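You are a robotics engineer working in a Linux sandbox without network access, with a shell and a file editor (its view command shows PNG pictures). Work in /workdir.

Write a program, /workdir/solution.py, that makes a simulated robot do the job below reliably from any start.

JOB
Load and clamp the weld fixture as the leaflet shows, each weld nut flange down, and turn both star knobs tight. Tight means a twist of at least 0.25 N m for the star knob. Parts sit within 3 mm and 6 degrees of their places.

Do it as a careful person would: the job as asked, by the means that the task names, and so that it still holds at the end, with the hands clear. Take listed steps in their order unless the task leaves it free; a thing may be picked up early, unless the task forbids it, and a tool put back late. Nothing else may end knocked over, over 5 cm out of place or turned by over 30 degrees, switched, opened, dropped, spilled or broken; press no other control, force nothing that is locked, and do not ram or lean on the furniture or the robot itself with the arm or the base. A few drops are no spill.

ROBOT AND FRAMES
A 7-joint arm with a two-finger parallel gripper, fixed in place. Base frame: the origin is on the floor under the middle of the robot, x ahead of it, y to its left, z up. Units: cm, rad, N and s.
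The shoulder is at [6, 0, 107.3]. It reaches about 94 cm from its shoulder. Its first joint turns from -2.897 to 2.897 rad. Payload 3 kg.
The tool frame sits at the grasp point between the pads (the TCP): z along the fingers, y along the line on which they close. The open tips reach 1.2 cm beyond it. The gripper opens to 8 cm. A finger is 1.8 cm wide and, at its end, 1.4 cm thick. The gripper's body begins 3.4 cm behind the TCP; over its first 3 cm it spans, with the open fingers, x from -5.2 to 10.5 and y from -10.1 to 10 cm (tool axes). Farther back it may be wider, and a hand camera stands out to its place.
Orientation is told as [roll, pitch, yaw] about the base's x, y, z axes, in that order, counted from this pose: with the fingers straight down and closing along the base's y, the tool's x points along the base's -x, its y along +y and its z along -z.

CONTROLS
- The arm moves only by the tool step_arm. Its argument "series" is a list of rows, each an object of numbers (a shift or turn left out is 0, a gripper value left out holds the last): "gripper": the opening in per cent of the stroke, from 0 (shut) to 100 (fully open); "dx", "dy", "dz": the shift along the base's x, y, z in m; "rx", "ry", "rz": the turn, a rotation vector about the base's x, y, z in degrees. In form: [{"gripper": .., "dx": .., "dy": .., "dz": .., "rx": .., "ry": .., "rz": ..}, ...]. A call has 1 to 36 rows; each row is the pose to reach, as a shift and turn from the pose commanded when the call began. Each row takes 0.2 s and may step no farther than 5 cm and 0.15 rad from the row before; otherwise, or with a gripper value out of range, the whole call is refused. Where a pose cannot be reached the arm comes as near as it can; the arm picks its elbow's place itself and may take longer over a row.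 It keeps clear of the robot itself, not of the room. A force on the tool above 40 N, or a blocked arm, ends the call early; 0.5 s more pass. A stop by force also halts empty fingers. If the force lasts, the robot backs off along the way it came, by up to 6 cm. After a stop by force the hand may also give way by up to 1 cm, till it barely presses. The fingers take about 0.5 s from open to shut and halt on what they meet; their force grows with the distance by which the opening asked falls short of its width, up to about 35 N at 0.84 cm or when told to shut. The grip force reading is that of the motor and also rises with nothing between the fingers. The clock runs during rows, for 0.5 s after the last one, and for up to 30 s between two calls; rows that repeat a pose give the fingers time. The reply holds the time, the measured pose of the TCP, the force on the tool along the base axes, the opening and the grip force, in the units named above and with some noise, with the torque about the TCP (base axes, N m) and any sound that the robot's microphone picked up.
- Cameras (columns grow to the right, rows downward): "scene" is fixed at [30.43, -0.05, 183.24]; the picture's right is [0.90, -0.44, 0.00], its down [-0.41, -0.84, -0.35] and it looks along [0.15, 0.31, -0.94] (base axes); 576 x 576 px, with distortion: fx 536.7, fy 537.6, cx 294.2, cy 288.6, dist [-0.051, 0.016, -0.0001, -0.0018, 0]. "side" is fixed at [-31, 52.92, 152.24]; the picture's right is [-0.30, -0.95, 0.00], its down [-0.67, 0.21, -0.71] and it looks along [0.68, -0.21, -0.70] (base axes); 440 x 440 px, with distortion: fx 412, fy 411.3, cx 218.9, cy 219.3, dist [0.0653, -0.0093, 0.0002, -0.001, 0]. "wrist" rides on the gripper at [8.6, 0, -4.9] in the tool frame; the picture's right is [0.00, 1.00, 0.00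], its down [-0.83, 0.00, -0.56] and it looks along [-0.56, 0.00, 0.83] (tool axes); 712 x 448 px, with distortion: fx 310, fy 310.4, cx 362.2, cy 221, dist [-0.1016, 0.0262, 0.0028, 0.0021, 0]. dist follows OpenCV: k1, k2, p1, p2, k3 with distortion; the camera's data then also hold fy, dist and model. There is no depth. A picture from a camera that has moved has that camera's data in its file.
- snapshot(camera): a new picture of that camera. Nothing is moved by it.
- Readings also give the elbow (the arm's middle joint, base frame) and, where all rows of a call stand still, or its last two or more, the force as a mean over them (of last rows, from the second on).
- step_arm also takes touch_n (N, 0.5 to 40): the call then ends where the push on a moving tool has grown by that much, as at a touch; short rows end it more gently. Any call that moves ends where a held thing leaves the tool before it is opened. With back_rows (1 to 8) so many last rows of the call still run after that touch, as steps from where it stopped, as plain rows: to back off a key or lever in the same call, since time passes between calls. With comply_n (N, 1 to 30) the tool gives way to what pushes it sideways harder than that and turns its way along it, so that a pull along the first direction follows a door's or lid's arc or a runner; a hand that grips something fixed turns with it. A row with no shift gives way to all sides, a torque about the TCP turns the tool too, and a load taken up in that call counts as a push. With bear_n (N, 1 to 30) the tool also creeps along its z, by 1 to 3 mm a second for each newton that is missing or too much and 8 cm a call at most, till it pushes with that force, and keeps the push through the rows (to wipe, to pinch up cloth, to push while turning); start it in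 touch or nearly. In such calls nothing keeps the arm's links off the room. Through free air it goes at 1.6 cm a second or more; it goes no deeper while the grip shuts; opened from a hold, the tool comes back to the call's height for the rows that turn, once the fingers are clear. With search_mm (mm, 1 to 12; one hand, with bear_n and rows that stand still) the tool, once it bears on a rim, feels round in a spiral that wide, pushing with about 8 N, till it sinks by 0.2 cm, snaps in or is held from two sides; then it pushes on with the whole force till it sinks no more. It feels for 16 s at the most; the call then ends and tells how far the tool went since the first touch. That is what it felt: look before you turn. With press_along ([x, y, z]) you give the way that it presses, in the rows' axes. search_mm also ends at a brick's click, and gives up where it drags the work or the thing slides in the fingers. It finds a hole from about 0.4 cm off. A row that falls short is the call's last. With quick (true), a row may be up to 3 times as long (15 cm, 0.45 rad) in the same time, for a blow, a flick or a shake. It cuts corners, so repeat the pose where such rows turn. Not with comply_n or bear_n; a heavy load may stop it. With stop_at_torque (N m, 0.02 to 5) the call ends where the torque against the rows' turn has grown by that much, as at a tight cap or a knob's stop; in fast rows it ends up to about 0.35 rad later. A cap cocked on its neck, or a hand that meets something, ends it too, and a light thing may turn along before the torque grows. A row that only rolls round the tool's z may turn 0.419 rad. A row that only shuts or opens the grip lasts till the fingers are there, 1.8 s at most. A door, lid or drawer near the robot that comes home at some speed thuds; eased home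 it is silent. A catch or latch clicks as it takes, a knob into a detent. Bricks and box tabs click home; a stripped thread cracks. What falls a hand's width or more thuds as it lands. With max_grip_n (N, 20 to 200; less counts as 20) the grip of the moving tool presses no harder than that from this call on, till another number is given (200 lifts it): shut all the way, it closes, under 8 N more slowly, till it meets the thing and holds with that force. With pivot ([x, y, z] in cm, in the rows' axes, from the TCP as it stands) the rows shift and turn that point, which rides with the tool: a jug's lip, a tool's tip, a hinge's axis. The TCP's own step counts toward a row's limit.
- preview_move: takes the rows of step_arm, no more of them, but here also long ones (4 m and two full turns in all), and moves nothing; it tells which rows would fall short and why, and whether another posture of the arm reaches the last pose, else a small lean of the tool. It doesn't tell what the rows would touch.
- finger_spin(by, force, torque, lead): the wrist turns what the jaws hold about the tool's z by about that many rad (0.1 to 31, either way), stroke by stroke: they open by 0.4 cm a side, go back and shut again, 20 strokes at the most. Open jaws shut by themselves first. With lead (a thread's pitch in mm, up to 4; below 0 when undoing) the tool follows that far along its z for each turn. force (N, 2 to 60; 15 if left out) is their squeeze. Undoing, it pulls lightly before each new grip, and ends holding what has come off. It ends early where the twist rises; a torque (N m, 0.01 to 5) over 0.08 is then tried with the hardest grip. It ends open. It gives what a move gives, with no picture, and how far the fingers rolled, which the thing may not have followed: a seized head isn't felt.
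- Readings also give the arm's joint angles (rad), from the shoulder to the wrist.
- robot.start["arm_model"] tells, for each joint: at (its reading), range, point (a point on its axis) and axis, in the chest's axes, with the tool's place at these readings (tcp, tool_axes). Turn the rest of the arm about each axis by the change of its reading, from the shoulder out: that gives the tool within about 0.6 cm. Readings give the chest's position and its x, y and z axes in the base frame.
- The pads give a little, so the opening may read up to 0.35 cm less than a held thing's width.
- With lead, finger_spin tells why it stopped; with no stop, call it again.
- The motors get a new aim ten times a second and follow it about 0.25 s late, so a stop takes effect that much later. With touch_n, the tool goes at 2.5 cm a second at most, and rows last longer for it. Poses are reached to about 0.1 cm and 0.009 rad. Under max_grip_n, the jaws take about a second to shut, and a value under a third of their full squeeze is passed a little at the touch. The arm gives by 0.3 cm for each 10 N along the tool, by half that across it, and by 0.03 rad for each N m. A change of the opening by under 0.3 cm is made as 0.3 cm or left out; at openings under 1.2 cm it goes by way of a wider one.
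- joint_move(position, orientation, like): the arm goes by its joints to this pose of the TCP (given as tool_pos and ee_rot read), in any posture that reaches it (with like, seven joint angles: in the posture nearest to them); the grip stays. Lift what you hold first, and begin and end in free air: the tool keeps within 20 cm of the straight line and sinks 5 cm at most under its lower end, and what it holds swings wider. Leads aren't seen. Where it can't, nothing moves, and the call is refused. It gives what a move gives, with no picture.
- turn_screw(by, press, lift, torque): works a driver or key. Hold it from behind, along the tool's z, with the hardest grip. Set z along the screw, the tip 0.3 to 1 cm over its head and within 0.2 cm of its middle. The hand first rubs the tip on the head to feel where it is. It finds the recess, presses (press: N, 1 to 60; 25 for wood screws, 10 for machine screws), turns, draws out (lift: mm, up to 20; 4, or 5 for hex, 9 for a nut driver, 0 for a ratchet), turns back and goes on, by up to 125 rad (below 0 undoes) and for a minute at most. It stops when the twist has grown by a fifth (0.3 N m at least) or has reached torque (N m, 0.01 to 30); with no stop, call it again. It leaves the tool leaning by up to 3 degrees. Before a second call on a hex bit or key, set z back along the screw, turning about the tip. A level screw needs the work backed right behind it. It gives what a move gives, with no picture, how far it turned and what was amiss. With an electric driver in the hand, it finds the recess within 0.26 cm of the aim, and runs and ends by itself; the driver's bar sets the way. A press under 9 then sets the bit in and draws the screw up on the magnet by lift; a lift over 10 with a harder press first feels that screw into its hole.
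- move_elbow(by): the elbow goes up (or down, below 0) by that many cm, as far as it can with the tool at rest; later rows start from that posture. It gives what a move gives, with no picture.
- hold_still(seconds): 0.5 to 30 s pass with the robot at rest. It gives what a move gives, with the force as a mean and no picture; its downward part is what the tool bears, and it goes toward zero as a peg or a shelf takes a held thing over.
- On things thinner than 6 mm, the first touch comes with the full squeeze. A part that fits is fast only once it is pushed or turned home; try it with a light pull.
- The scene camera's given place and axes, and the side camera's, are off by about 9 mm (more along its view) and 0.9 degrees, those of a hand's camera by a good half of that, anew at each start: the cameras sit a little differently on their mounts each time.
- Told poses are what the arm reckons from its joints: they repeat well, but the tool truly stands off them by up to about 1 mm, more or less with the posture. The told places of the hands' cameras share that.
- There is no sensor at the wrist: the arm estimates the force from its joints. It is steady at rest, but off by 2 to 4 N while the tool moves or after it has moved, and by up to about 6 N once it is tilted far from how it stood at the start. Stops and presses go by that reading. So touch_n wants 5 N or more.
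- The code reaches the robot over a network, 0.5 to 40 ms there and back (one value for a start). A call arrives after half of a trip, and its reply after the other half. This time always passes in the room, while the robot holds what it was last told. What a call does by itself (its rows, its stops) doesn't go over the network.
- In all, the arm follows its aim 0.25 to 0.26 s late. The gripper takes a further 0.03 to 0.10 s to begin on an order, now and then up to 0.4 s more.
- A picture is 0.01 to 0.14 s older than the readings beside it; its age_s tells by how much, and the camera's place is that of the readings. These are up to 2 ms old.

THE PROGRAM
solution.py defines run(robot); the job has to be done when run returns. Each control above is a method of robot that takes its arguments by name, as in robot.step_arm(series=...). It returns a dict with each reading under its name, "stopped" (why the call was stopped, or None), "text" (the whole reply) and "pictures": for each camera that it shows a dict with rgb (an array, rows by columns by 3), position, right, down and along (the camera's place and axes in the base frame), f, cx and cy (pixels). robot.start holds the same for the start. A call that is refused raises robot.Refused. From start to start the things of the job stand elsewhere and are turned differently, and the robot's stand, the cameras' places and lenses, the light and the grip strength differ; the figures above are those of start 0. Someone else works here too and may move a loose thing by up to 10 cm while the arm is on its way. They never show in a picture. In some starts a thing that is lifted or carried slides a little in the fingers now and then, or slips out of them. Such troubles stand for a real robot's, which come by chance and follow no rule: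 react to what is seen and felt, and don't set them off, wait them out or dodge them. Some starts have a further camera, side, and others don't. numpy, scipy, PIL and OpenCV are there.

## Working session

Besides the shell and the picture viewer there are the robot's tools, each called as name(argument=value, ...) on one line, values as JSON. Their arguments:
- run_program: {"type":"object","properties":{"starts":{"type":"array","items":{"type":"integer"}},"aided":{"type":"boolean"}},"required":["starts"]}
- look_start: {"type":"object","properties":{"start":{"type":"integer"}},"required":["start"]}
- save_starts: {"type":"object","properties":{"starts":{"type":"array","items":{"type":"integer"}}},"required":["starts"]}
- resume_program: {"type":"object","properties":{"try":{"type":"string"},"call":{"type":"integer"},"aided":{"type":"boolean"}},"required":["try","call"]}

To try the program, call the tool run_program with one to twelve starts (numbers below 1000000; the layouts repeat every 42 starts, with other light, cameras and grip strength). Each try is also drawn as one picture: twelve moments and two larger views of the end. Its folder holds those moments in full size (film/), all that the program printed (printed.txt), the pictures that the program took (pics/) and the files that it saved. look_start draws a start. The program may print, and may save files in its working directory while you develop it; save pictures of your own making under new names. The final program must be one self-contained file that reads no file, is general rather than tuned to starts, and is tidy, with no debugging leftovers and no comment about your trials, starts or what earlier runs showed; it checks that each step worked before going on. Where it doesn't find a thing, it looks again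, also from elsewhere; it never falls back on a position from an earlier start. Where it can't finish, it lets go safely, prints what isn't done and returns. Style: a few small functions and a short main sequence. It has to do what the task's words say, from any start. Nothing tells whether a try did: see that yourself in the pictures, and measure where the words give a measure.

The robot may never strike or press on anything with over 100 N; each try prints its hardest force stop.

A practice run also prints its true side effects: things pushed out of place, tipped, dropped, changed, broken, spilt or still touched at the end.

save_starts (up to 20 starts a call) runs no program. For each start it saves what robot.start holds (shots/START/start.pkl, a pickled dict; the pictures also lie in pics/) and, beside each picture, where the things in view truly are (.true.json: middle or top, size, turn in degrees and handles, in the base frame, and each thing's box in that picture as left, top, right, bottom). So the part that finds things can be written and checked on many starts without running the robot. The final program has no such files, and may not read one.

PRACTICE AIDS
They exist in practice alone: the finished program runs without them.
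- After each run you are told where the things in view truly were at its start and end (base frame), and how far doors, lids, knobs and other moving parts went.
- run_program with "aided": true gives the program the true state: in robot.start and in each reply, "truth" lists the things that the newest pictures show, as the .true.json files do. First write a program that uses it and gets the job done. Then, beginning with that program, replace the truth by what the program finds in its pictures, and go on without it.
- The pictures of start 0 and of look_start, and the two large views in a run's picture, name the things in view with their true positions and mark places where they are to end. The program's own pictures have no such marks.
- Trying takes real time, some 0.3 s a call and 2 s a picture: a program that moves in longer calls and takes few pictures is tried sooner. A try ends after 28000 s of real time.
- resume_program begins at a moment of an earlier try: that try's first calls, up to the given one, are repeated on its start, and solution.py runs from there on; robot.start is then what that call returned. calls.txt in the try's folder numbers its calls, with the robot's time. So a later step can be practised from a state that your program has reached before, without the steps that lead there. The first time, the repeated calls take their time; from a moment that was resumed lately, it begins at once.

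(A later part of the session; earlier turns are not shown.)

```bash
cd /workdir && wc -l src/*.py && cat build.sh && cat src/10_geometry.py src/20_vision.py
```

```text
  236 src/10_geometry.py
  183 src/20_vision.py
  148 src/25_find.py
  112 src/30_arm.py
  229 src/35_plan.py
  361 src/40_job.py
   54 src/90_dev.py
 1323 total
#!/bin/sh
# build.sh [run-folder call [last-kind [drops]]] : dev build, optionally with the state saved at that call
cd /workdir; cat src/[1-8]*.py src/90_dev.py > solution.py; cat src/[1-8]*.py > lib.py; echo "def log(*a): pass" >> lib.py
if [ -n "$1" ] && [ "$1" != - ]; then python - "$1" "$2" >> solution.py <<'P'
import sys
print(f'''
_S = pickle.loads({open(f"runs/{sys.argv[1]}/state_{sys.argv[2]}.pkl","rb").read()!r})
_N[0] = {sys.argv[2]}
def survey(station):
    station.arm.mount = _S['mount']; station.things = [Thing(*t) for t in _S['things']]
    station.top = np.unpackbits(_S['top']).astype(bool)
''')
P
fi
[ -n "$3" ] && echo "LAST = '$3'" >> solution.py
[ -n "$4" ] && echo "DROPS.update($4)" >> solution.py
python -c "import solution"
"""Load and clamp the weld fixture as its leaflet shows.

Every thing has a small solid model (cm). Colours tell roughly where it is, and the model's
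edges are then fitted to the hand camera's picture. Poses are 4x4 matrices in the base frame.
"""
import itertools
from dataclasses import dataclass
from functools import cache, cached_property

import cv2
import numpy as np
from scipy.ndimage import gaussian_filter
from scipy.optimize import least_squares
from scipy.spatial import ConvexHull, KDTree
from scipy.spatial.transform import Rotation

inv, norm, PI = np.linalg.inv, np.linalg.norm, np.pi
SIDES, UP = (-1, 1), np.array([0, 0, 1.0])
BENCH = 74.0                        # height of the bench top
SHOULDER = np.array([6, 0, 107.3])


# ---------------------------------------------------------------- geometry

def pose(shift=(0, 0, 0), turn=(0, 0, 0)):
    T = np.eye(4)
    T[:3, :3], T[:3, 3] = Rotation.from_rotvec(turn).as_matrix(), shift
    return T


def spin(angle):
    return pose(turn=(0, 0, angle))


def rise(height):
    return pose((0, 0, height))


def tipping(a, b):
    """The shortest turn that takes the direction a to b."""
    axis = np.cross(a, b) + (1e-9, 0, 0)
    return pose(turn=axis / norm(axis) * np.arctan2(norm(axis), np.dot(a, b)))


def turn_of(T):
    return Rotation.from_matrix(T[:3, :3]).as_rotvec()


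def apply(T, points):
    return np.asarray(points) @ T[:3, :3].T + T[:3, 3]


def apart(A, B, points):
    """How far the points go, at the most, between two poses."""
    return norm(apply(A, points) - apply(B, points), axis=1).max()


def standing(T, points, clearance=0.0):
    """The pose, moved up or down till the lowest of the points is that far over the bench."""
    return rise(BENCH + clearance - apply(T, points)[:, 2].min()) @ T


def box(xs, ys, zs):
    return np.array(list(itertools.product(xs, ys, zs)), float)


def bar(xs, profile):
    return np.array([(x, y, z) for x in xs for y, z in profile], float)


def lathe(x, y, *profile, n=20):
    """A round body about an upright axis, from (radius, height) pairs."""
    a = np.arange(n) * 2 * PI / n
    return np.vstack([np.c_[x + r * np.cos(a), y + r * np.sin(a), np.full(n, z)] for r, z in profile])


def edge_samples(a, b, normals):
    """Rows of point, direction, the two faces' normals and length, along the edge from a to b."""
    length = norm(b - a)
    n = max(1, round(length / (0.25 if length < 10 else 0.5)))
    return [np.r_[a + (b - a) * (k + 0.5) / n, (b - a) / length, normals, length / n] for k in range(n)]


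class Shape:
    """A union of convex solids, each given by its corners, with the rims of its holes."""

    def __init__(self, solids, rims=()):
        self.solids, self.planes, edges, skin = solids, [], [], []
        for points in solids:
            hull, grain = ConvexHull(points), np.clip(np.ptp(points, axis=0).max() / 30, 0.3, 1.5)
            self.planes.append(np.unique(hull.equations.round(4), axis=0))
            for i, corners in enumerate(hull.simplices):
                a, b, c = points[corners]
                n, m = int(norm(b - a) / grain) + 2, int(norm(c - a) / grain) + 2
                skin += [a + s * (b - a) + t * (c - a)
                         for s in np.linspace(0, 1, n) for t in np.linspace(0, 1, m) if s + t < 1.001]
                for k, j in enumerate(hull.neighbors[i]):
                    normals = hull.equations[[i, j], :3]
                    if i < j and normals[0] @ normals[1] < 0.9999:
                        edges += edge_samples(*points[np.delete(corners, k)], normals.ravel())
        edges = np.array(edges)
        across = 0.02 * (edges[:, 6:9] - edges[:, 9:12])
        edges = list(edges[~(self.holds(edges[:, :3] + across) | self.holds(edges[:, :3] - across))])
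        for rim in rims:
            for a, b in zip(rim, np.roll(rim, 1, axis=0)):
                edges += edge_samples(a, b, [0, 0, 1, 0, 0, -1])
        self.edges = np.array(edges)
        self.corners = np.vstack(solids)
        self.bounds = np.array([[self.corners.min(0), self.corners.max(0)]])
        self.middle = self.bounds[0].mean(0)
        self.radius = norm(self.corners - self.middle, axis=1).max()
        skin = np.vstack([self.edges[:, :3], skin])
        self.skin = skin[np.unique(np.round(skin / 0.25), axis=0, return_index=True)[1]]

    @cached_property
    def hull(self):
        """The outward normals of the convex hull's faces, and the faces' distances from the centre of mass."""
        mass = np.average([points.mean(0) for points in self.solids], 0, [ConvexHull(p).volume for p in self.solids])
        planes = np.unique(ConvexHull(self.corners - mass).equations.round(4), axis=0)
        return planes[:, :3], -planes[:, 3]

    def settled(self, up):
        """Which of its directions is up once the shape, let go with this one up, has come to rest."""
        normals, distances = self.hull
        follows = np.argmax(normals @ normals.T / distances, axis=1)
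        face = np.argmin(up @ normals.T / distances, axis=-1)
        for _ in range(8):
            face = follows[face]
        return -normals[face]

    def holds(self, points):
        return np.any([(points @ p[:, :3].T + p[:, 3]).max(1) < -1e-3 for p in self.planes], axis=0)

    def hides(self, points, eye):
        hidden = np.zeros(len(points), bool)
        for p in self.planes:
            start = points @ p[:, :3].T + p[:, 3] + 0.02
            slope = (eye - points) @ p[:, :3].T + 1e-9
            t = -start / slope
            hidden |= np.where(slope < 0, t, 0).max(1).clip(0) < np.where(slope > 0, t, 1).min(1)
        return hidden

    def outline(self, eye):
        """The silhouette and the sharp edges, as seen from eye."""
        e = self.edges
        faces = [np.sum(e[:, k:k + 3] * (eye - e[:, :3]), axis=1) > 0 for k in (6, 9)]
        sharp = np.sum(e[:, 6:9] * e[:, 9:12], axis=1) < 0.6
        e = e[(faces[0] != faces[1]) | (faces[0] & sharp)]
        return e[~self.hides(e[:, :3], eye)]


# ---------------------------------------------------------------- the things
# The fixture's frame lies on the bench under the pocket: x along the rail, y toward the studs.

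def channel(length, height):
    return ([bar((-length, length), [(-2.08, 1.15), (2.08, 1.15), (1.96, height), (-1.96, height)])]
            + [box((-length, length), (s * 1.86, s * 2.08), (0, 1.15)) for s in SIDES])


def fixture_half(s):
    return [box((s * 2.07, s * 9.1), (-1.5, 1.5), (1.25, 3.9)),
            box((s * 9.1, s * 11.5), (-1.5, 1.5), (1.25, 3.5)),
            box((s * 11.5, s * 14.2), (-1.5, 1.5), (1.25, 3.9)),
            box((-2.03, 2.03), (s * 1.56, s * 1.9), (1.25, 1.88)),
            box((s * 3.8, s * 7.8), (-5.8, -3), (1.25, 2.4)),
            box((s * 11.4, s * 14.2), (5.8, 7.6), (1.25, 4.1)),
            lathe(s * 12.8, 4.2, (0.4, 1.25), (0.4, 6.25), (0.3, 6.45), n=12),
            *[box((s * x, s * (x + 0.3)), (5.8, 7.6), (4.1, 4.8)) for x in (11.4, 13.9)],
            *[lathe(s * x, 0, (0.41, 3.9), (0.41, 5.45), (0.2, 5.7), n=12) for x in (4.3, 7.3)],
            *[lathe(s * x, -4, (0.3, 2.4), (0.3, 3.45), (0.18, 3.65), n=12) for x in (4.9, 6.7)],
            *[lathe(s * x, y, (0.6, 1.25), (0.6, 1.85), n=12) for x, y in ((14.8, -6.4), (9.5, 7))]]


SHAPES = {
    "fixture": Shape([box((-16, 16), (-7.6, 8.4), (0, 1.25)), *fixture_half(-1), *fixture_half(1)],
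                     [lathe(s * 10.3, 0, (0.63, 3.5)) for s in SIDES]),
    "holder": Shape([box((-30.8, -21.4), (3.25, 7.65), (0, 0.6))]
                    + [lathe(x, 5.45, (1.1, 0.6), (1.1, 2)) for x in (-28.25, -23.95)]),
    "leaflet": Shape([bar((-21, 21), [(0, 0), (0, 0.4), (15.8, 27.8), (15.8, 0)])]),
    "pin": Shape([lathe(0, 0, (0.58, 0), (0.58, 1.73)), lathe(0, 0, (0.98, 1.73), (0.98, 2.12)),
                  lathe(0, 0, (0.58, 2.12), (0.58, 4.26), (0.2, 4.98))]),
    "block": Shape([box((-1.97, 1.97), (-1.48, 1.48), (0, 2.57)),
                    lathe(0, 0, (0.4, 2.57), (0.4, 3.78), (0.2, 4.02), n=12)]),
    "pillar": Shape([bar((-14.2, 14.2), [(-1.78, 1.72), (1.78, 1.72), (1.68, 1.88), (-1.68, 1.88)])]
                    + [box((-14.2, 14.2), (s * 1.58, s * 1.78), (0, 1.72)) for s in SIDES]
                    + [box((-14.2, 14.2), (s * 1.78, s * 2.8), (0, 0.2)) for s in SIDES],
                    [lathe(x, 0, (0.63 if abs(x) > 10 else 0.46, 1.88))
                     for x in (-10.3, -7.3, -4.3, 0, 4.3, 7.3, 10.3)]),
    "doubler": Shape(channel(3, 1.35), [lathe(s * 1.5, 0, (0.44, z)) for s in SIDES for z in (1.15, 1.35)]),
    "nut": Shape([lathe(0, 0, (1.09, 0), (1.09, 0.2)), lathe(0, 0, (0.99, 0.2), (0.99, 1), n=6)],
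                 [lathe(0, 0, (0.44, z)) for z in (0, 1)]),
    "bracket": Shape(channel(1.7, 1.33) + [box((-1.39, 1.39), (1.88, 2.08), (1.33, 3.8))],
                     [lathe(0, 0, (0.44, z)) for z in (1.15, 1.33)]),
    "cleat": Shape([box((-1.8, 1.8), (-1.6, 1.75), (0, 0.22)), box((-1.8, 1.8), (-1.6, -1.38), (0.22, 2.4))]
                   + [bar((s * 1.6, s * 1.8), [(-1.38, 0.22), (0.85, 0.22), (-1.38, 2.22)]) for s in SIDES],
                   [lathe(s * 0.9, 0, (0.36, z)) for s in SIDES for z in (0, 0.22)]),
    "strap": Shape([bar((-1, 1), [(-5.38, 0), (3, 0), (3, 1.2), (-3.55, 1.2), (-5.38, 0.5)])],
                   [lathe(0, 0, (0.47, z)) for z in (0, 1.2)]),
    "knob": Shape([lathe(0, 0, (0.85, 0), (0.85, 0.98)), lathe(0, 0, (1.66, 0.98), (1.66, 1.89), (0.6, 2.1))]
                  + [apply(spin(k * PI / 3), np.vstack([lathe(s * 1.28, 0, (0.7, 0.98), (0.7, 1.91), n=12)
                                                        for s in SIDES])) for k in range(3)],
                  [lathe(0, 0, (0.42, z)) for z in (0, 2.1)]),
}


@dataclass(eq=False)
class Thing:
    kind: str
    pose: np.ndarray
    loose: bool = True

    @property
    def shape(self):
        return SHAPES[self.kind]

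    @property
    def middle(self):
        return apply(self.pose, self.shape.middle)

    @property
    def solids(self):
        return [apply(self.pose, points) for points in self.shape.solids]


def hand_boxes(opening):
    """Lower and upper corners of boxes round the fingers, gripper, camera and wrist (tool frame)."""
    y = opening / 2
    fingers = [np.sort([(-w, s * y, z0), (w, s * (y + t), z1)], axis=0)
               for s in SIDES for w, t, z0, z1 in ((0.92, 1.42, -0.4, 1.2), (1.1, 2.7, -3.4, -0.4))]
    return np.array(fingers + [[(-3.2, -10.4, -12), (3.2, 10.4, -3.4)], [(3, -2.2, -11), (10.8, 2.2, -3.4)],
                               [(-5.25, -3, -10), (-3, 3, -4.4)], [(-5.8, -5.8, -16), (5.8, 5.8, -10)],
                               [(-7.5, -7.5, -30), (7.5, 7.5, -16)]])


def hand_corners(opening):
    return hand_boxes(opening)[:, box((0, 1), (0, 1), (0, 1)).astype(int), range(3)].reshape(-1, 3)


# ---------------------------------------------------------------- pictures

LENS = np.array([[0, -0.8275, -0.5614, 8.6], [1, 0, 0, 0], [0, -0.5614, 0.8275, -4.9], [0, 0, 0, 1]])


class View:
    """A picture with its camera. mount is how the camera truly sits against its told pose."""

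    def __init__(self, picture, mount=np.eye(4), opening=None):
        self.told = np.eye(4)
        self.told[:3] = np.transpose([picture[k] for k in ("right", "down", "along", "position")])
        self.camera = self.told @ mount
        self.tool = self.told @ inv(LENS)
        self.focal = np.array([picture["f"], picture.get("fy", picture["f"])])
        self.centre = np.array([picture["cx"], picture["cy"]])
        self.dist = np.array(picture.get("dist", np.zeros(5)), float)
        self.rgb = picture["rgb"].astype(np.float32)
        self.tone = cv2.GaussianBlur(np.sqrt(self.rgb + 8), (0, 0), 0.6)
        self.free = np.pad(np.ones(np.subtract(self.rgb.shape[:2], 8), np.uint8), 4)
        for corners in [] if opening is None else hand_boxes(opening)[:4]:
            self.paint(self.free, [apply(self.tool, box(*corners.T))], 0)

    def project(self, points):
        p = apply(inv(self.camera), points)
        x, y = (p[:, :2] / p[:, 2:].clip(0.5)).clip(-1.8, 1.8).T
        k1, k2, p1, p2, k3 = self.dist
        r = x * x + y * y
        gain = 1 + r * (k1 + r * (k2 + r * k3))
        return np.c_[x * gain + 2 * p1 * x * y + p2 * (r + 2 * x * x),
                     y * gain + 2 * p2 * x * y + p1 * (r + 2 * y * y)] * self.focal + self.centre

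    def on_level(self, pixels, z):
        """Where the pixels' rays meet the level z."""
        bent = (np.reshape(pixels, (-1, 1, 2)) - self.centre) / self.focal
        rays = np.insert(cv2.undistortPoints(bent, np.eye(3), self.dist)[:, 0], 2, 1, axis=1)
        rays, eye = rays @ self.camera[:3, :3].T, self.camera[:3, 3]
        return eye + rays * (z - eye[2]) / rays[:, 2:].clip(None, -0.01)

    def paint(self, mask, solids, value=1):
        for points in solids:
            cv2.fillConvexPoly(mask, cv2.convexHull(self.project(points).round().astype(np.int32)), value)
        return mask

    def shows(self, points):
        return lookup(self.free, self.project(points)) > 0

    def edges(self, shape, T, others=()):
        """The shape's edges that the picture can show, in the base frame: points, directions, lengths."""
        eye = self.camera[:3, 3]
        e = shape.outline(apply(inv(T), eye))
        points = apply(T, e[:, :3])
        keep = self.shows(points)
        for other in others:
            back = inv(other.pose)
            keep[keep] = ~other.shape.hides(apply(back, points[keep]), apply(back, eye))
        return points[keep], e[keep, 3:6] @ T[:3, :3].T, e[keep, 12]

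    @cached_property
    def colours(self):
        """Which pixels have each of the parts' colours, judged against the bench."""
        r, g, b = np.moveaxis(np.log(cv2.GaussianBlur(self.rgb, (0, 0), 1) + 6), 2, 0)
        bench = (abs(r - g) < 0.2) & (b - g < -0.03) & (b - g > -0.4) & (g > 4) & (self.free > 0)
        red, blue, light = (c - np.median(c[bench]) if bench.any() else c for c in (r - g, b - g, g))
        return {"steel": (red > -0.48) & (red < 0.05) & ((blue - red > 0.14) | (light < -1) | (g > 5.52)),
                "brass": blue < -0.25, "copper": (red > 0.2) & (red < 0.62) & (blue > -0.42) & (blue < 0.05),
                "red": (red > 0.6) & (blue > -0.4), "bench": (abs(red) < 0.1) & (abs(blue) < 0.1)}

    @cached_property
    def edge_maps(self):
        """For eight directions, how well each pixel lies on an edge that faces that way."""
        gx, gy = (cv2.Sobel(self.tone, -1, *d, scale=1 / 8) for d in ((1, 0), (0, 1)))
        slopes = [norm(gx * np.cos(a) + gy * np.sin(a), axis=2) for a in np.arange(8, dtype=np.float32) * PI / 8]
        return [cv2.GaussianBlur((slopes[k] - slopes[k - 4]).clip(0, 0.8) * self.free, (0, 0), 1.3) for k in range(8)]

    def edge_offsets(self, pixels, normals, blur):
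        """How far along each normal the nearest clear edge lies (px), and how clear it is (0 to 1)."""
        steps = np.arange(-int(6 * blur) - 4, int(6 * blur) + 5) / 2
        at = (pixels[:, None] + steps[:, None] * normals[:, None]).astype(np.float32)
        line = cv2.remap(self.tone, at, None, cv2.INTER_CUBIC, borderMode=cv2.BORDER_REPLICATE)
        slope = norm(line[:, 2:] - line[:, :-2], axis=2)
        before, here, after, steps = slope[:, :-2], slope[:, 1:-1], slope[:, 2:], steps[2:-2]
        peaks = here * ((here > before) & (here >= after))
        best = np.arange(len(at)), np.argmax(peaks.clip(0, 2) * np.exp(-0.5 * (steps / blur) ** 2), axis=1)
        bend = (before + after - 2 * here)[best].clip(None, -1e-3)
        offsets = steps[best[1]] + ((before - after)[best] / bend / 4).clip(-0.3, 0.3)
        return offsets, (peaks[best] - 0.2).clip(0, 1)


def lookup(image, pixels):
    """The image's values at the pixels; 0 outside it."""
    u, v = np.moveaxis(np.round(pixels).astype(int), -1, 0)
    height, width = image.shape[:2]
    return image[v.clip(0, height - 1), u.clip(0, width - 1)] * ((u >= 0) & (u < width) & (v >= 0) & (v < height))


def normals_in(view, points, directions):
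    """The edges' pixels, their normals, and the pixels per cm along them."""
    pixels = view.project(points)
    along = (view.project(points + 0.01 * directions) - pixels) * 100
    scale = norm(along, axis=1) + 1e-6
    return pixels, along[:, ::-1] * [-1, 1] / scale[:, None], scale


def fit(views, shape, start, slack, others=(), axes=np.eye(4), blurs=(3, 3, 2, 1.5, 1, 1)):
    """Move a shape till its edges meet those in the pictures; gives the pose and the share of edges met.

    slack is how far it may be expected to shift (cm) and turn (rad), along the given axes.
    """
    frame = pose(apply(start, shape.middle), turn_of(axes))
    state, T, stiffness = np.zeros(6), start, 1 / np.square(slack)
    for blur in blurs:
        A, b, met, total = np.diag(stiffness), -stiffness * state, 0, 1
        for view in views:
            points, directions, lengths = view.edges(shape, T, others)
            if len(points) < 12:
                continue
            pixels, normals, scale = normals_in(view, points, directions)
            offsets, clear = view.edge_offsets(pixels, normals, blur)
            size = (lengths * scale).clip(0, 4) / 4
            weight = size * clear / (1 + (offsets / (0.6 * blur)) ** 2) / blur ** 2
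            arms = points - apply(T, shape.middle)
            moves = [*frame[:3, :3].T, *[np.cross(axis, arms) for axis in frame[:3, :3].T]]
            J = 1e3 * np.array([np.sum((view.project(points + 1e-3 * m) - pixels) * normals, axis=1) for m in moves])
            A, b = A + J * weight @ J.T, b + J * weight @ offsets
            met, total = met + np.sum(size * clear * np.exp(-0.5 * offsets ** 2)), total + size.sum()
        state = state + np.linalg.solve(A, b)
        T = frame @ pose(state[:3], state[3:]) @ inv(frame) @ start
    return T, met / total


def slide(view, shape, T, reach, others=()):
    """Shift a shape by up to reach (cm) over the bench, to where its edges match best; gives match and pose."""
    points, directions, lengths = view.edges(shape, T, others)
    if len(points) < 12:
        return 0.0, T
    pixels, normals, scale = normals_in(view, points, directions)
    bins = np.round(np.arctan2(normals[:, 1], normals[:, 0]) * 8 / PI).astype(int) % 8
    middle = points.mean(0)
    r = int(reach * view.focal[0] / norm(middle - view.camera[:3, 3])) + 1
    match = np.zeros((2 * r + 1, 2 * r + 1), np.float32)
    weights = lengths * scale / np.sum(lengths * scale)
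    for (u, v), k, weight in zip(pixels, bins, weights):
        match += weight * cv2.getRectSubPix(view.edge_maps[k], match.shape, (u, v))
    _, best, _, at = cv2.minMaxLoc(match)
    return best, pose(view.on_level(view.project([middle]) + at - r, middle[2])[0] - middle) @ T


def plate_poses(view):
    """The two ways in which the fixture could stand on the largest teal patch within reach."""
    r, g, b = np.moveaxis(np.log(cv2.GaussianBlur(view.rgb, (0, 0), 1) + 6), 2, 0)
    teal = ((r - g < -0.4) & (b - g > -0.08) & (b - g < 0.32) & (g > 3.5)).astype(np.uint8)
    teal = cv2.morphologyEx(teal, cv2.MORPH_OPEN, np.ones((3, 3)))
    labels = cv2.connectedComponents(cv2.dilate(teal, np.ones((9, 9))))[1][teal > 0]
    if len(labels) < 100:
        return []
    points = view.on_level(np.argwhere(teal)[:, ::-1], BENCH + 1.2)[:, :2]
    near = norm(points - SHOULDER[:2], axis=1) < 85
    if near.sum() < 100:
        return []
    middle, size, angle = cv2.minAreaRect(points[labels == np.bincount(labels[near]).argmax()].astype(np.float32))
    if not 10 < max(size) < 45:
        return []
    yaw = np.radians(angle + 90 * (size[1] > size[0]))
    return [pose((*middle, BENCH), (0, 0, yaw + k * PI)) @ pose((0, -0.4, 0)) for k in (0, 1)]


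def calibrate(sightings):
    """The camera's mount and the fixture's pose that agree best with sightings: (view, pose before its camera)."""
    marks = box((-14, -7, 0, 7, 14), (-6, 0, 7), (1, 4))
    shown = [(view, marks[view.shows(apply(view.camera @ seen, marks))], seen) for view, seen in sightings]

    def unpack(x):
        return pose(x[:3], x[3:6]), pose((*x[6:8], BENCH + x[8]), (0, 0, x[9]))

    def errors(x):
        mount, fixture = unpack(x)
        off = [apply(inv(view.told @ mount) @ fixture, points) - apply(seen, points) for view, points, seen in shown]
        return np.r_[np.vstack(off).ravel() / 0.25, x[:3] / 0.4, x[3:6] / 0.012, x[8] / 0.06]

    first = sightings[0][0].told @ sightings[0][1]
    return unpack(least_squares(errors, np.r_[np.zeros(6), first[:2, 3], 0, turn_of(first)[2]], loss="soft_l1").x)
```

```bash
cd /workdir && cat src/25_find.py src/30_arm.py
```

```text
# ---------------------------------------------------------------- finding things

KINDS = {"steel": ("pillar", "doubler", "cleat", "pin"), "brass": ("strap", "bracket", "nut"),
         "copper": ("block",), "red": ("knob",)}
COLOUR = {kind: colour for colour, kinds in KINDS.items() for kind in kinds}
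PERIOD = dict(pillar=PI, doubler=PI, block=PI, nut=PI / 3, knob=PI / 3, pin=PI / 12,
              strap=2 * PI, bracket=2 * PI, cleat=2 * PI)       # turns that leave a part as it was
GRID = np.dstack(np.meshgrid(np.arange(-64, 64, 0.4), np.arange(-36, 36, 0.4), 0)).reshape(-1, 3)
GRID_SIZE = (180, 320)
FLAT = (1, 1, 0.05, 0.005, 0.005, 0.3)                          # the slack of a part that stays as it lies


def covered(view, solids, margin):
    return cv2.dilate(view.paint(np.zeros_like(view.free), solids), np.ones((2 * margin + 1,) * 2)) > 0


def confusing(things, colour, level):
    """The things' solids that could hide a part at this level, or be taken for one of this colour."""
    return [points for thing in things for k, points in enumerate(thing.solids) if points[:, 2].max() > level
            or COLOUR.get(thing.kind, "steel") == colour and (thing.kind, k) != ("fixture", 0)]


def coloured(views, colour, points, known):
    """Which of the points, all on one level, have the colour where no known thing accounts for it."""
    hits = seen = 0
    for view in views:
        rest = (view.free > 0) & ~covered(view, confusing(known, colour, points[:, 2].max(initial=0) - 0.1), 3)
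        pixels = view.project(points)
        hits, seen = hits + lookup(view.colours[colour] & rest, pixels), seen + lookup(rest, pixels)
    return (hits > 0.7 * seen) & (hits >= min(2, len(views)))


def bench_top(views, known):
    """Which cells of the grid round the fixture lie on the bench."""
    cells = coloured(views, "bench", apply(known[0].pose, GRID), known).reshape(GRID_SIZE).astype(np.uint8)
    cells = cv2.morphologyEx(cells, cv2.MORPH_OPEN, np.ones((5, 5)))
    labels = cv2.connectedComponents(cells)[1]
    hull = cv2.convexHull(np.argwhere(labels == np.bincount(labels[cells > 0]).argmax())[:, ::-1])
    return cv2.erode(cv2.fillConvexPoly(np.zeros_like(cells), hull, 1), np.ones((7, 7))).ravel() > 0


def likeness(views, thing, others):
    """How well a thing's edges and colour match the pictures (0 to 1)."""
    scores = []
    for view in views:
        T, edges = fit([view], thing.shape, thing.pose, (0.1, 0.1, 0.05, 0.005, 0.005, 0.02), others, blurs=(2, 1, 1))
        here, colour = Thing(thing.kind, T).solids, view.colours[COLOUR[thing.kind]]
        rest = (view.free > 0) & ~covered(view, confusing(others, COLOUR[thing.kind], thing.middle[2]), 2)
        inside = colour[covered(view, here, 0) & rest]
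        outside = colour[covered(view, here, 7) & ~covered(view, here, 3) & rest]
        fill, spill = (inside.sum() + 7) / (len(inside) + 10), outside.sum() / (len(outside) + 10)
        scores.append(edges * min(fill + 0.1, 1) * (1 - spill))
    return np.mean(scores)


@cache
def attitudes(kind):
    """Directions of a part that may be up: upright, then those of its other rests, then slanted ones."""
    shape, found = SHAPES[kind], [UP]
    turns = np.array([spin(a)[:3, :3] for a in np.arange(0, 2 * PI - 0.01, PERIOD[kind])])
    slanted = [(spin(k * PI / 4) @ pose(turn=(a, 0, 0)))[:3, 2] for a in (0.45, 1, PI / 2, 2.15, 2.7) for k in range(8)]
    for up in [*shape.settled(-shape.hull[0]), *slanted]:
        if np.max(turns @ up @ np.transpose(found)) < 0.96:
            found.append(up)
    return found


def placings(kind, up, seed, yaw):
    """Poses of a part with one of its directions up and its middle at the seed, turned every way."""
    shape = SHAPES[kind]
    for turn in np.arange(0, PERIOD[kind] if up[2] > 0.99 else 2 * PI, PI if kind == "pillar" else PI / 8):
        for shift in (-9, 0, 9) if kind == "pillar" else (0,):
            T = pose(seed) @ spin(yaw + turn) @ pose((shift, 0, 0)) @ tipping(up, UP) @ pose(-shape.middle)
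            yield max(T, standing(T, shape.corners), key=lambda T: T[2, 3])


def along_sight(views, shape, T, others):
    """The pose, moved along the first picture's line of sight to where the other pictures agree best."""
    sight, floor = views[0].camera[:3, 3] - apply(T, shape.middle), (standing(T, shape.corners) - T)[2, 3]
    poses = [pose(sight / sight[2] * height) @ T for height in np.arange(max(floor, -2.4), 2.5, 0.3)]
    return max(poses, key=lambda T: sum(slide(view, shape, T, 0.15, others)[0] for view in views[1:]))


def identify(views, kind, seed, yaw, others, tumbled):
    """The pose in which a part of this kind explains the pictures round the seed best, with its score."""
    shape = SHAPES[kind]

    def matches(up, seed, count):
        poses = placings(kind, up, seed, yaw)
        return sorted((slide(views[0], shape, T, 1.2 + shape.radius / 4, others) for T in poses), key=lambda s: -s[0])[:count]

    def fitted(start, slack, bonus):
        thing = Thing(kind, fit(views, shape, start, slack, others, blurs=(3, 2, 1.5, 1))[0])
        return likeness(views, thing, others) + bonus, thing

    found = [fitted(T, FLAT, 0.015) for _, T in matches(UP, (*seed[:2], BENCH), 5)]
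    if tumbled or kind == "pin":
        starts = sorted((start for up in attitudes(kind) for start in matches(up, seed, 2)), key=lambda s: -s[0])
        found += [fitted(along_sight(views, shape, T, others), (1, 1, 0.4, 0.2, 0.2, 0.3), 0) for _, T in starts[:22]]
    best = max(found, key=lambda f: f[0]); log('margin', kind, best[0] - max([f[0] for f in found if f[1].pose[2, :3] @ best[1].pose[2, :3] < 0.8 and (abs(f[1].pose[2, 2] - best[1].pose[2, 2]) > 0.3)], default=0))
    return max(found, key=lambda f: f[0])


def thickest(cells, untried, least):
    """Which cells make up the ridge of the thickest patch."""
    mask = cv2.morphologyEx(cells.reshape(GRID_SIZE).astype(np.uint8), cv2.MORPH_CLOSE, np.ones((5, 5)))
    depth = cv2.distanceTransform(mask * untried.reshape(GRID_SIZE), cv2.DIST_L2, 5)
    labels = cv2.connectedComponents((depth > max(0.7 * depth.max(), least)).astype(np.uint8))[1].ravel()
    return (labels == labels[depth.argmax()]) & (labels > 0)


def find_parts(views, known, wanted, area, tumbled=False):
    """Look for parts of the wanted kinds in the area's cells, among what the known things don't explain."""
    found, wanted = [], list(wanted)
    for height, colour in itertools.product((0.6, 1.8, 3.2, 4.8) if tumbled else (0.6, 1.8, 3.2), KINDS):
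        points, todo, untried = apply(known[0].pose @ rise(height), GRID), area.copy(), area.copy()
        for _ in range(16):
            kinds = [kind for kind in KINDS[colour] if kind in wanted]
            if not kinds:
                break
            todo[todo] = coloured(views, colour, points[todo], known + found)
            ridge = thickest(todo, untried, 1.2 if height < 3 else 0.5)
            if not ridge.any():
                break
            seed = points[ridge].mean(0)
            untried &= ~ridge & (norm(points - seed, axis=1) > 1.2)
            along = np.linalg.svd(points[ridge] - seed, full_matrices=False)[2][0]
            around = seed + box((-2.5, 2.5), (-2.5, 2.5), (0, 2))
            near = sorted(views, key=lambda v: norm(v.camera[:3, 3] - seed) - 80 * v.shows(around).mean())[:3]
            near = [view for view in near if view.shows([seed])[0]] or near
            c = [identify(near, kind, seed, np.arctan2(along[1], along[0]), known + found, tumbled) for kind in kinds]
            score, thing = max(c, key=lambda f: f[0])
            if score > 0.45:
                found.append(thing)
                wanted.remove(thing.kind)
            log('seed', colour, apply(inv(known[0].pose), seed), thing.kind, score, thing.middle, np.degrees(np.arccos(thing.pose[2, 2])))
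    return found


def find_leaflet(views, fixture):
    shape = SHAPES["leaflet"]
    starts = [slide(views[0], shape, fixture.pose @ pose((x, y, 0), (0, 0, yaw)), 3, [fixture])
              for x in range(-20, 21, 4) for y in range(8, 29, 4) for yaw in (-0.09, 0, 0.09)]
    fits = [fit(views, shape, T, (3, 3, 0.05, 0.002, 0.002, 0.1), [fixture], blurs=(6, 3, 2, 1.5))
            for _, T in sorted(starts, key=lambda s: -s[0])[:8]]
    return Thing("leaflet", max(fits, key=lambda f: f[1])[0], loose=False)


# ---------------------------------------------------------------- the arm

DOWN = pose(turn=(0, PI, 0))        # fingers straight down, closing along y


class Setback(Exception):
    """A step didn't go as it should."""


class Stuck(Exception):
    """The job can't be taken any further."""


def need(ok, otherwise):
    if not ok:
        raise Setback(otherwise)


def bearing(point):
    return np.arctan2(point[1] - SHOULDER[1], point[0] - SHOULDER[0])


def wrist_turn(T):
    """A tool pose's yaw against its bearing, in the range that the last joint covers."""
    M = T @ DOWN
    return (np.arctan2(M[1, 0] - M[0, 1], M[0, 0] + M[1, 1]) - bearing(T[:3, 3]) + 0.75 * PI) % (2 * PI) - 0.75 * PI


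def stretch(T):
    """The least distance from the shoulder to the wrist with the tool at T."""
    x, y, z = (SHOULDER - T[:3, 3]) @ T[:3, :3]
    return np.hypot(np.hypot(x, y) - 8.8, z + 20.7)


def between(A, B, step):
    """Tool poses from A to B in a straight line, turning the way that the wrist allows."""
    ends = []
    for T in (A, B):
        yaw = wrist_turn(T) + bearing(T[:3, 3])
        ends.append(np.r_[T[:3, 3], turn_of(T @ DOWN @ spin(-yaw)), yaw])
    change = ends[1] - ends[0]
    n = int(max(norm(change[:3]) / step, norm(change[3:]) / 0.13)) + 1
    return [pose(x[:3], x[3:6]) @ spin(x[6]) @ DOWN for x in np.linspace(*ends, n + 1)[1:]]


def facing(target, distance, yaw, lean):
    """The tool pose from which the hand camera looks at a point; lean makes its view more oblique."""
    T = pose(target) @ spin(yaw) @ pose(turn=(0, -lean, 0)) @ DOWN
    return T @ pose(-apply(LENS, (0, 0, distance)))


class Arm:
    """pose is where the tool is; aim is where it has been told to be, which the rows count from."""

    def __init__(self, robot):
        self.robot, self.mount = robot, np.eye(4)
        self.note(robot.start)
        self.aim = self.pose

    def note(self, reply):
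        self.reply, self.opening = reply, reply["gripper_width"]
        self.pose = pose(reply["tool_pos"], Rotation.from_euler("xyz", reply["ee_rot"]).as_rotvec()) @ DOWN

    def call(self, control, **arguments):
        try:
            self.note(control(**arguments))
        except self.robot.Refused as refusal:
            raise Setback(f"a move was refused ({refusal})") from None

    def send(self, path, opening=None, **options):
        """One call through the poses; tells whether the tool got to the last one unstopped."""
        steps = [np.r_[(T - self.aim)[:3, 3] / 100, np.degrees(turn_of(T @ inv(self.aim)))] for T in path]
        rows = [dict(zip(("dx", "dy", "dz", "rx", "ry", "rz"), step.tolist())) for step in steps]
        if opening is not None:
            rows[0]["gripper"] = float(np.clip(opening / 8 * 100, 0, 100))
        self.call(self.robot.step_arm, series=rows, **options)
        done = not self.reply["stopped"] and apart(path[-1], self.pose, 5 * np.eye(3)) < 0.7
        self.aim = path[-1] if done and "bear_n" not in options else self.pose
        return done

    def move(self, *goals, opening=None, step=4.0, **options):
        """Go through the poses in straight lines; tells whether the tool got to the last one unstopped."""
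        path = [T for A, B in zip((self.aim, *goals), goals) if not np.allclose(A, B) for T in between(A, B, step)]
        while path:
            turns = np.cumsum([norm(turn_of(B @ inv(A))) for A, B in zip([self.aim] + path, path[:36])])
            n = np.sum(turns < 2.9)
            if not self.send(path[:n], opening, **options):
                return False
            if not options:
                self.aim = between(self.aim, self.pose, norm((self.aim - self.pose)[:3, 3]) / 2.5 + 1e-9)[0]
                self.raise_elbow()
            path = path[n:]
        return True

    def raise_elbow(self):
        """Bring the elbow back over the arm's line, and undo a flip of the shoulder where there is room for that."""
        joints = list(self.reply["joint angles"])
        if abs(joints[2]) > 1.3 and self.pose[2, 3] > BENCH + 14:
            self.call(self.robot.joint_move, position=self.reply["tool_pos"], orientation=self.reply["ee_rot"],
                      like=[float(bearing(self.pose[:3, 3])), 0, 0, *joints[3:]])
            log('note unflip', joints, self.reply["joint angles"], (self.pose - self.aim)[:3, 3])
            self.aim = self.pose
        elif abs(joints[2]) > 0.5:
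            self.call(self.robot.move_elbow, by=20)

    def grip(self, opening, force=200):
        self.send([self.aim], opening, max_grip_n=force)

    def look(self):
        return View(self.robot.snapshot(camera="wrist")["pictures"]["wrist"], self.mount, self.opening)
```

```bash
cd /workdir && cat src/35_plan.py
```

```text
# ---------------------------------------------------------------- planning

# Where a part is held for loading: the angle about its axis at which the jaws close (degrees), its width, the TCP.
GRIPS = {
    "pin": [(a, 1.16, (0, 0, 3.5)) for a in range(0, 180, 15)],
    "block": [(90, 2.96, (0, 0, 2.7)), (0, 3.94, (0, 0, 2.7))],
    "pillar": [(90, 3.56, (0, 0, 1.75))],
    "doubler": [(90, 4.16, (0, 0, 1.7)), (0, 6, (0, 0, 1.5))],
    "nut": [(a, 1.72, (0, 0, 1.5)) for a in (30, 90, 150)],
    "bracket": [(90, 4.16, (0, 0, 1.5)), (0, 3.4, (0, 0, 1.5))],
    "cleat": [(0, 3.6, (0, -0.7, 1.5))],
    "strap": [(0, 2, (0, y, 1.5)) for y in (-1.1, -0.3, -1.9)],
    "knob": [(a, 3.4, (0, 0, 2)) for a in (30, 90, 150)],
}
KNOB_CLEAR = 4.6                    # the opening at which the jaws pass a knob's lobes
REACH = 71.6                        # the most that the arm stretches from shoulder to wrist
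# Directions in the tool's frame that may be up when a part is let go, by lean and by roll.
TILTS = np.array([[(np.sin(lean) * np.cos(roll), np.sin(roll), -np.cos(lean) * np.cos(roll))
                   for lean in np.arange(-6, 17) / 10] for roll in np.arange(-3, 4) / 10])


@dataclass(eq=False)
class Grasp:
    tool: np.ndarray                # the tool's pose in the part's frame as the jaws come
    held: np.ndarray                # the part's pose in the tool's frame once they have shut
    width: float
    opening: float
    cost: float


class Space:
    """Tells how near the hand, and what it holds, come to the things."""

    def __init__(self, things):
        clouds = [apply(thing.pose, thing.shape.skin) for thing in things]
        self.clouds = [(cloud, cloud.min(0) - 2, cloud.max(0) + 2) for cloud in clouds]

    def gap(self, T, boxes):
        """The least distance of boxes that ride on T to any thing (2 cm at the most) or, tripled, to the bench."""
        middles, halves = boxes.mean(1), (boxes[:, 1] - boxes[:, 0]) / 2
        centres, spans = apply(T, middles), halves @ abs(T[:3, :3].T)
        least = min(2, 3 * ((centres - spans)[:, 2].min() - BENCH))
        for cloud, low, high in self.clouds:
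            near = np.all((centres + spans > low) & (centres - spans < high), axis=1)
            points = (cloud - T[:3, 3]) @ T[:3, :3] if near.any() else None
            for middle, half in zip(middles[near], halves[near]):
                least = min(least, np.sqrt((np.square((abs(points - middle) - half).clip(0)) @ np.ones(3)).min()))
        return least

    def room(self, path, opening, held=None):
        """The least gap along the tool poses; below zero where one is out of reach."""
        if any(stretch(T) > REACH for T in path):
            return -1
        least, hand = 2, hand_boxes(opening)
        for T in reversed(path):
            least = min(least, self.gap(T, hand), self.gap(T @ held.pose, held.shape.bounds) if held else 2)
            if least <= 0:
                break
        return least


def above(T, height):
    """Poses from so much higher straight down to T."""
    return [rise(h) @ T for h in np.linspace(height, 0, int(height) + 1)]


def lean_of(T):
    return np.arccos(np.clip(-T[2, 2], -1, 1))


def usable(T):
    """Whether the arm's joints allow a tool pose."""
    out = (T[:3, 3] - SHOULDER)[:2]
    return stretch(T) < REACH and -1.9 < wrist_turn(T) < 3.5 and T[:2, 2] @ out / norm(out) < (norm(out) - 15) / 82


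def square_grasps(kind):
    """The grasps by which a part is loaded; a pin may be taken at a slant."""
    leans = np.arange(-5, 6) / 10 if kind == "pin" else [0]
    for (angle, width, point), side, lean, play in itertools.product(GRIPS[kind], SIDES, leans, (1.2, 0.6)):
        tool = pose(point) @ spin(np.radians(angle + 90 * side)) @ pose(turn=(0, lean, 0)) @ DOWN
        cost = 3 * abs(lean) + (1.2 - play) / 2 + 0.3 * norm((SHAPES[kind].middle - point)[:2])
        yield Grasp(tool, inv(tool), width, width + play, cost)


def between_jaws(skin, T):
    """The points, in the tool's frame, that the jaws sweep as they shut."""
    points = (skin - T[:3, 3]) @ T[:3, :3]
    return points[(abs(points[:, 0]) < 1.05) & (points[:, 2] < 1.3)]


def holds_firmly(points):
    """Whether the points that the two pads meet first lie well on them, and face each other."""
    inner = (abs(points[:, 0]) < 0.7) & (points[:, 2] < 0.9)
    left, right = (points[inner & (s * points[:, 1] > np.max(s * points[:, 1]) - 0.04), ::2] for s in SIDES)
    return len(left) and len(right) and norm(left[:, None] - right, axis=2).min() < 0.2


def rough_grasps(thing):
    """Grasps for a part however it lies. The jaws may come askew: they then square it up as they shut."""
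    skin, rng = apply(thing.pose, thing.shape.skin), np.random.default_rng(0)
    axes = [spin(a)[:3, 0] for a in np.arange(0, 2 * PI - 0.01, min(PERIOD[thing.kind], PI) / 2)] + [UP, -UP]
    axes = np.array(axes) @ thing.pose[:3, :3].T
    odds = np.exp(-8 * abs(axes[:, 2]))
    for y in rng.choice(axes, 14000, p=odds / odds.sum()):
        x, lean = np.cross(UP, y) / np.hypot(*y[:2]), rng.uniform(-0.6, 1)
        square = pose(rng.choice(skin))
        square[:3, :3] = np.c_[x, y, np.cross(x, y)]
        square = square @ pose(turn=(0, lean, 0)) @ pose((rng.uniform(-0.6, 0.6), 0, rng.uniform(-0.8, 0.8)))
        roll, yaw = rng.normal(0, (0.16, 0.45)) * rng.choice((0, 0.5, 1))
        askew = pose(turn=(roll, 0, yaw))
        square = rise(max(0, BENCH + 0.2 - apply(square @ askew, hand_corners(3))[:, 2].min())) @ square
        points = between_jaws(skin, square)
        if len(points) and holds_firmly(points):
            square = square @ pose((0, (points[:, 1].min() + points[:, 1].max()) / 2, 0))
            opening = 2 * abs(between_jaws(skin, square @ askew)[:, 1]).max(initial=0) + 0.7
            off_middle = norm(apply(inv(square), thing.middle)[::2] - (0, 0.3))
            cost = 0.6 * abs(lean) + 4 * abs(roll) + (0.4 if PERIOD[thing.kind] < 2 else 1.5) * abs(yaw) + 0.3 * off_middle
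            if np.ptp(points[:, 1]) + 0.6 < opening < 7.9 and usable(square @ askew):
                yield Grasp(inv(thing.pose) @ square @ askew, inv(square) @ thing.pose, np.ptp(points[:, 1]), opening, cost)


def plan_release(held, width):
    """How to tilt the hand so that the held part, let go on the bench, ends most nearly upright.

    Gives the cost of that, the direction of the tool that is then up, and the part's once it is at rest.
    """
    ups = TILTS @ held.pose[:3, :3]
    ends = held.shape.settled(ups)
    part, hand = (np.min(TILTS @ points.T, axis=2)
                  for points in (apply(held.pose, held.shape.corners), hand_corners(width + 0.7)))
    tilt, drop = np.arccos(ends[..., 2]), (part - hand + 0.2).clip(0)
    cost = (4 * np.maximum(tilt, gaussian_filter(tilt, 1.5, mode="nearest")) + drop + drop ** 2 / 2
            + norm(ups - ends, axis=2) + abs(TILTS) @ (0.3, 1, 0))
    best = np.unravel_index(cost.argmin(), cost.shape)
    return cost[best], TILTS[best], ends[best]


def best_pick(thing, options, space):
    """Of (cost, grasp, target) options, the grasp and target that do best once tight gaps count as a cost."""
    best, rooms, itself = (np.inf, None, None), {}, Space([thing])
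    for cost, grasp, target in sorted(options, key=lambda option: option[0]):
        if cost > best[0]:
            break
        if grasp not in rooms:
            way = above(thing.pose @ grasp.tool, 5)
            rooms[grasp] = space.room(way, grasp.opening) if itself.room(way, grasp.opening) > 0.05 else 0
        cost += 3 * max(0.6 - rooms[grasp], 0)
        if rooms[grasp] > 0.1 and cost < best[0]:
            room = 2 if target is None else space.room(above(target @ grasp.tool, 5), grasp.width + 0.3)
            if room > 0.03 and cost + max(0.5 - room, 0) < best[0]:
                best = cost + max(0.5 - room, 0), grasp, target
    return best[1:]


def plan_load(thing, goal, space, now):
    """A grasp that takes a part from where it lies to its goal, and the goal as turned to suit it."""
    options = []
    targets = [goal @ spin(a) for a in np.arange(0, 2 * PI - 0.01, max(PERIOD[thing.kind], PI / 6))]
    for grasp in square_grasps(thing.kind):
        pick = thing.pose @ grasp.tool
        if lean_of(pick) < 0.8 and abs(pick[2, 1]) < 0.3 and usable(pick):
            for target in targets:
                put = target @ grasp.tool
                turns = np.abs(np.diff([wrist_turn(T) for T in (now, pick, put)])).sum()
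                if usable(put):
                    options.append((grasp.cost + lean_of(pick) + 0.03 * turns, grasp, target))
    return best_pick(thing, options, space)


def plan_fetch(thing, space):
    """A grasp that gets a part out of where it lies, and lets it be set down as nearly upright as may be."""
    options = [(grasp.cost + plan_release(Thing(thing.kind, grasp.held), grasp.width)[0], grasp, None)
               for grasp in rough_grasps(thing)]
    return best_pick(thing, options, space)[0]


def way_out(T):
    """The poses through which the open hand backs off from T."""
    back = T @ rise(-3)
    return [back, rise(max(0, 5 - (back - T)[2, 3])) @ back]


def plan_rest(held, width, now, spots, clearances, space, goal):
    """The tool pose in which to let the held part go: where it can be loaded from, or has room to be turned on."""
    _, up, end = plan_release(held, width)
    shape, tool = held.shape, tipping(DOWN[:3, :3] @ up, UP) @ DOWN
    tool = standing(tool, np.vstack([apply(held.pose, shape.corners), hand_corners(width + 0.7) - 0.2 * up]))
    over = standing(tool @ held.pose, box(*shape.bounds[0].T), 0.6)
    rest = standing(tipping(over[:3, :3] @ end, UP) @ over, shape.corners)
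    costs = norm(spots - now[:3, 3], axis=1) - 6 * clearances.clip(0, 3 if rest[2, 2] > 0.99 and over[2, 2] > 0.95 else 12)
    yaw_now = wrist_turn(now) + bearing(now[:3, 3])
    for _, x, y, yaw in sorted((cost + 4 * abs(yaw - yaw_now), *spot[:2], yaw)
                               for cost, spot in zip(costs, spots) for yaw in np.arange(-8, 11) / 2):
        place = pose((x, y, 0), (0, 0, yaw))
        T = place @ tool
        if usable(T) and space.gap(place @ over, shape.bounds) > 1.5 and space.room(above(T, 5) + way_out(T), width + 0.7) > 0.55:
            near = [Thing(held.kind, place @ spin(a) @ rest) for a in (0, -0.3, 0.3)]
            if end[2] < 0.99 or all(plan_load(thing, goal, space, T)[0] for thing in near):
                return T
    return None


def plan_strokes(held, goal, space):
    """How to set the held knob on its stud so that the hand has room for strokes, and how long those are (rad)."""
    def worth(option):
        path = [option[0] @ spin(-a) @ inv(held.pose) for a in np.linspace(0, option[1], 13)]
        if not all(map(usable, path)) or wrist_turn(path[0]) < wrist_turn(path[-1]):
            return -9
        return min(space.room(path, KNOB_CLEAR), 0.2) + 0.04 * option[1] - 0.005 * abs(wrist_turn(path[6]) - 0.8)

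    return max(((goal @ spin(k * PI / 12), n * PI / 3) for k in range(24) for n in (1, 2)), key=worth)


def plan_route(start, goal, space, opening, held):
    """Poses that lead from start to goal, as low and as straight as the things allow."""
    need = min(0.9, 0.9 * space.room([start, goal], opening, held))
    ways = itertools.product((0, 1.5, 3, 5, 8, 12, 18, 26), (0, 8, 18), (0, 8, 18))
    for lift, *pulls in sorted(ways, key=lambda way: 3 * way[0] + sum(way[1:])):
        level = max(start[2, 3], goal[2, 3]) + lift
        up, over = (rise(level - T[2, 3]) @ T for T in (start, goal))
        inward = [pose((*(SHOULDER - T[:3, 3])[:2] / norm((SHOULDER - T[:3, 3])[:2]) * pull, 0)) @ T
                  for T, pull in zip((up, over), pulls)]
        route = [up, *inward, over, goal]
        if space.room([T for A, B in zip([start] + route, route) for T in between(A, B, 2)], opening, held) >= need:
            return route
    return None
```

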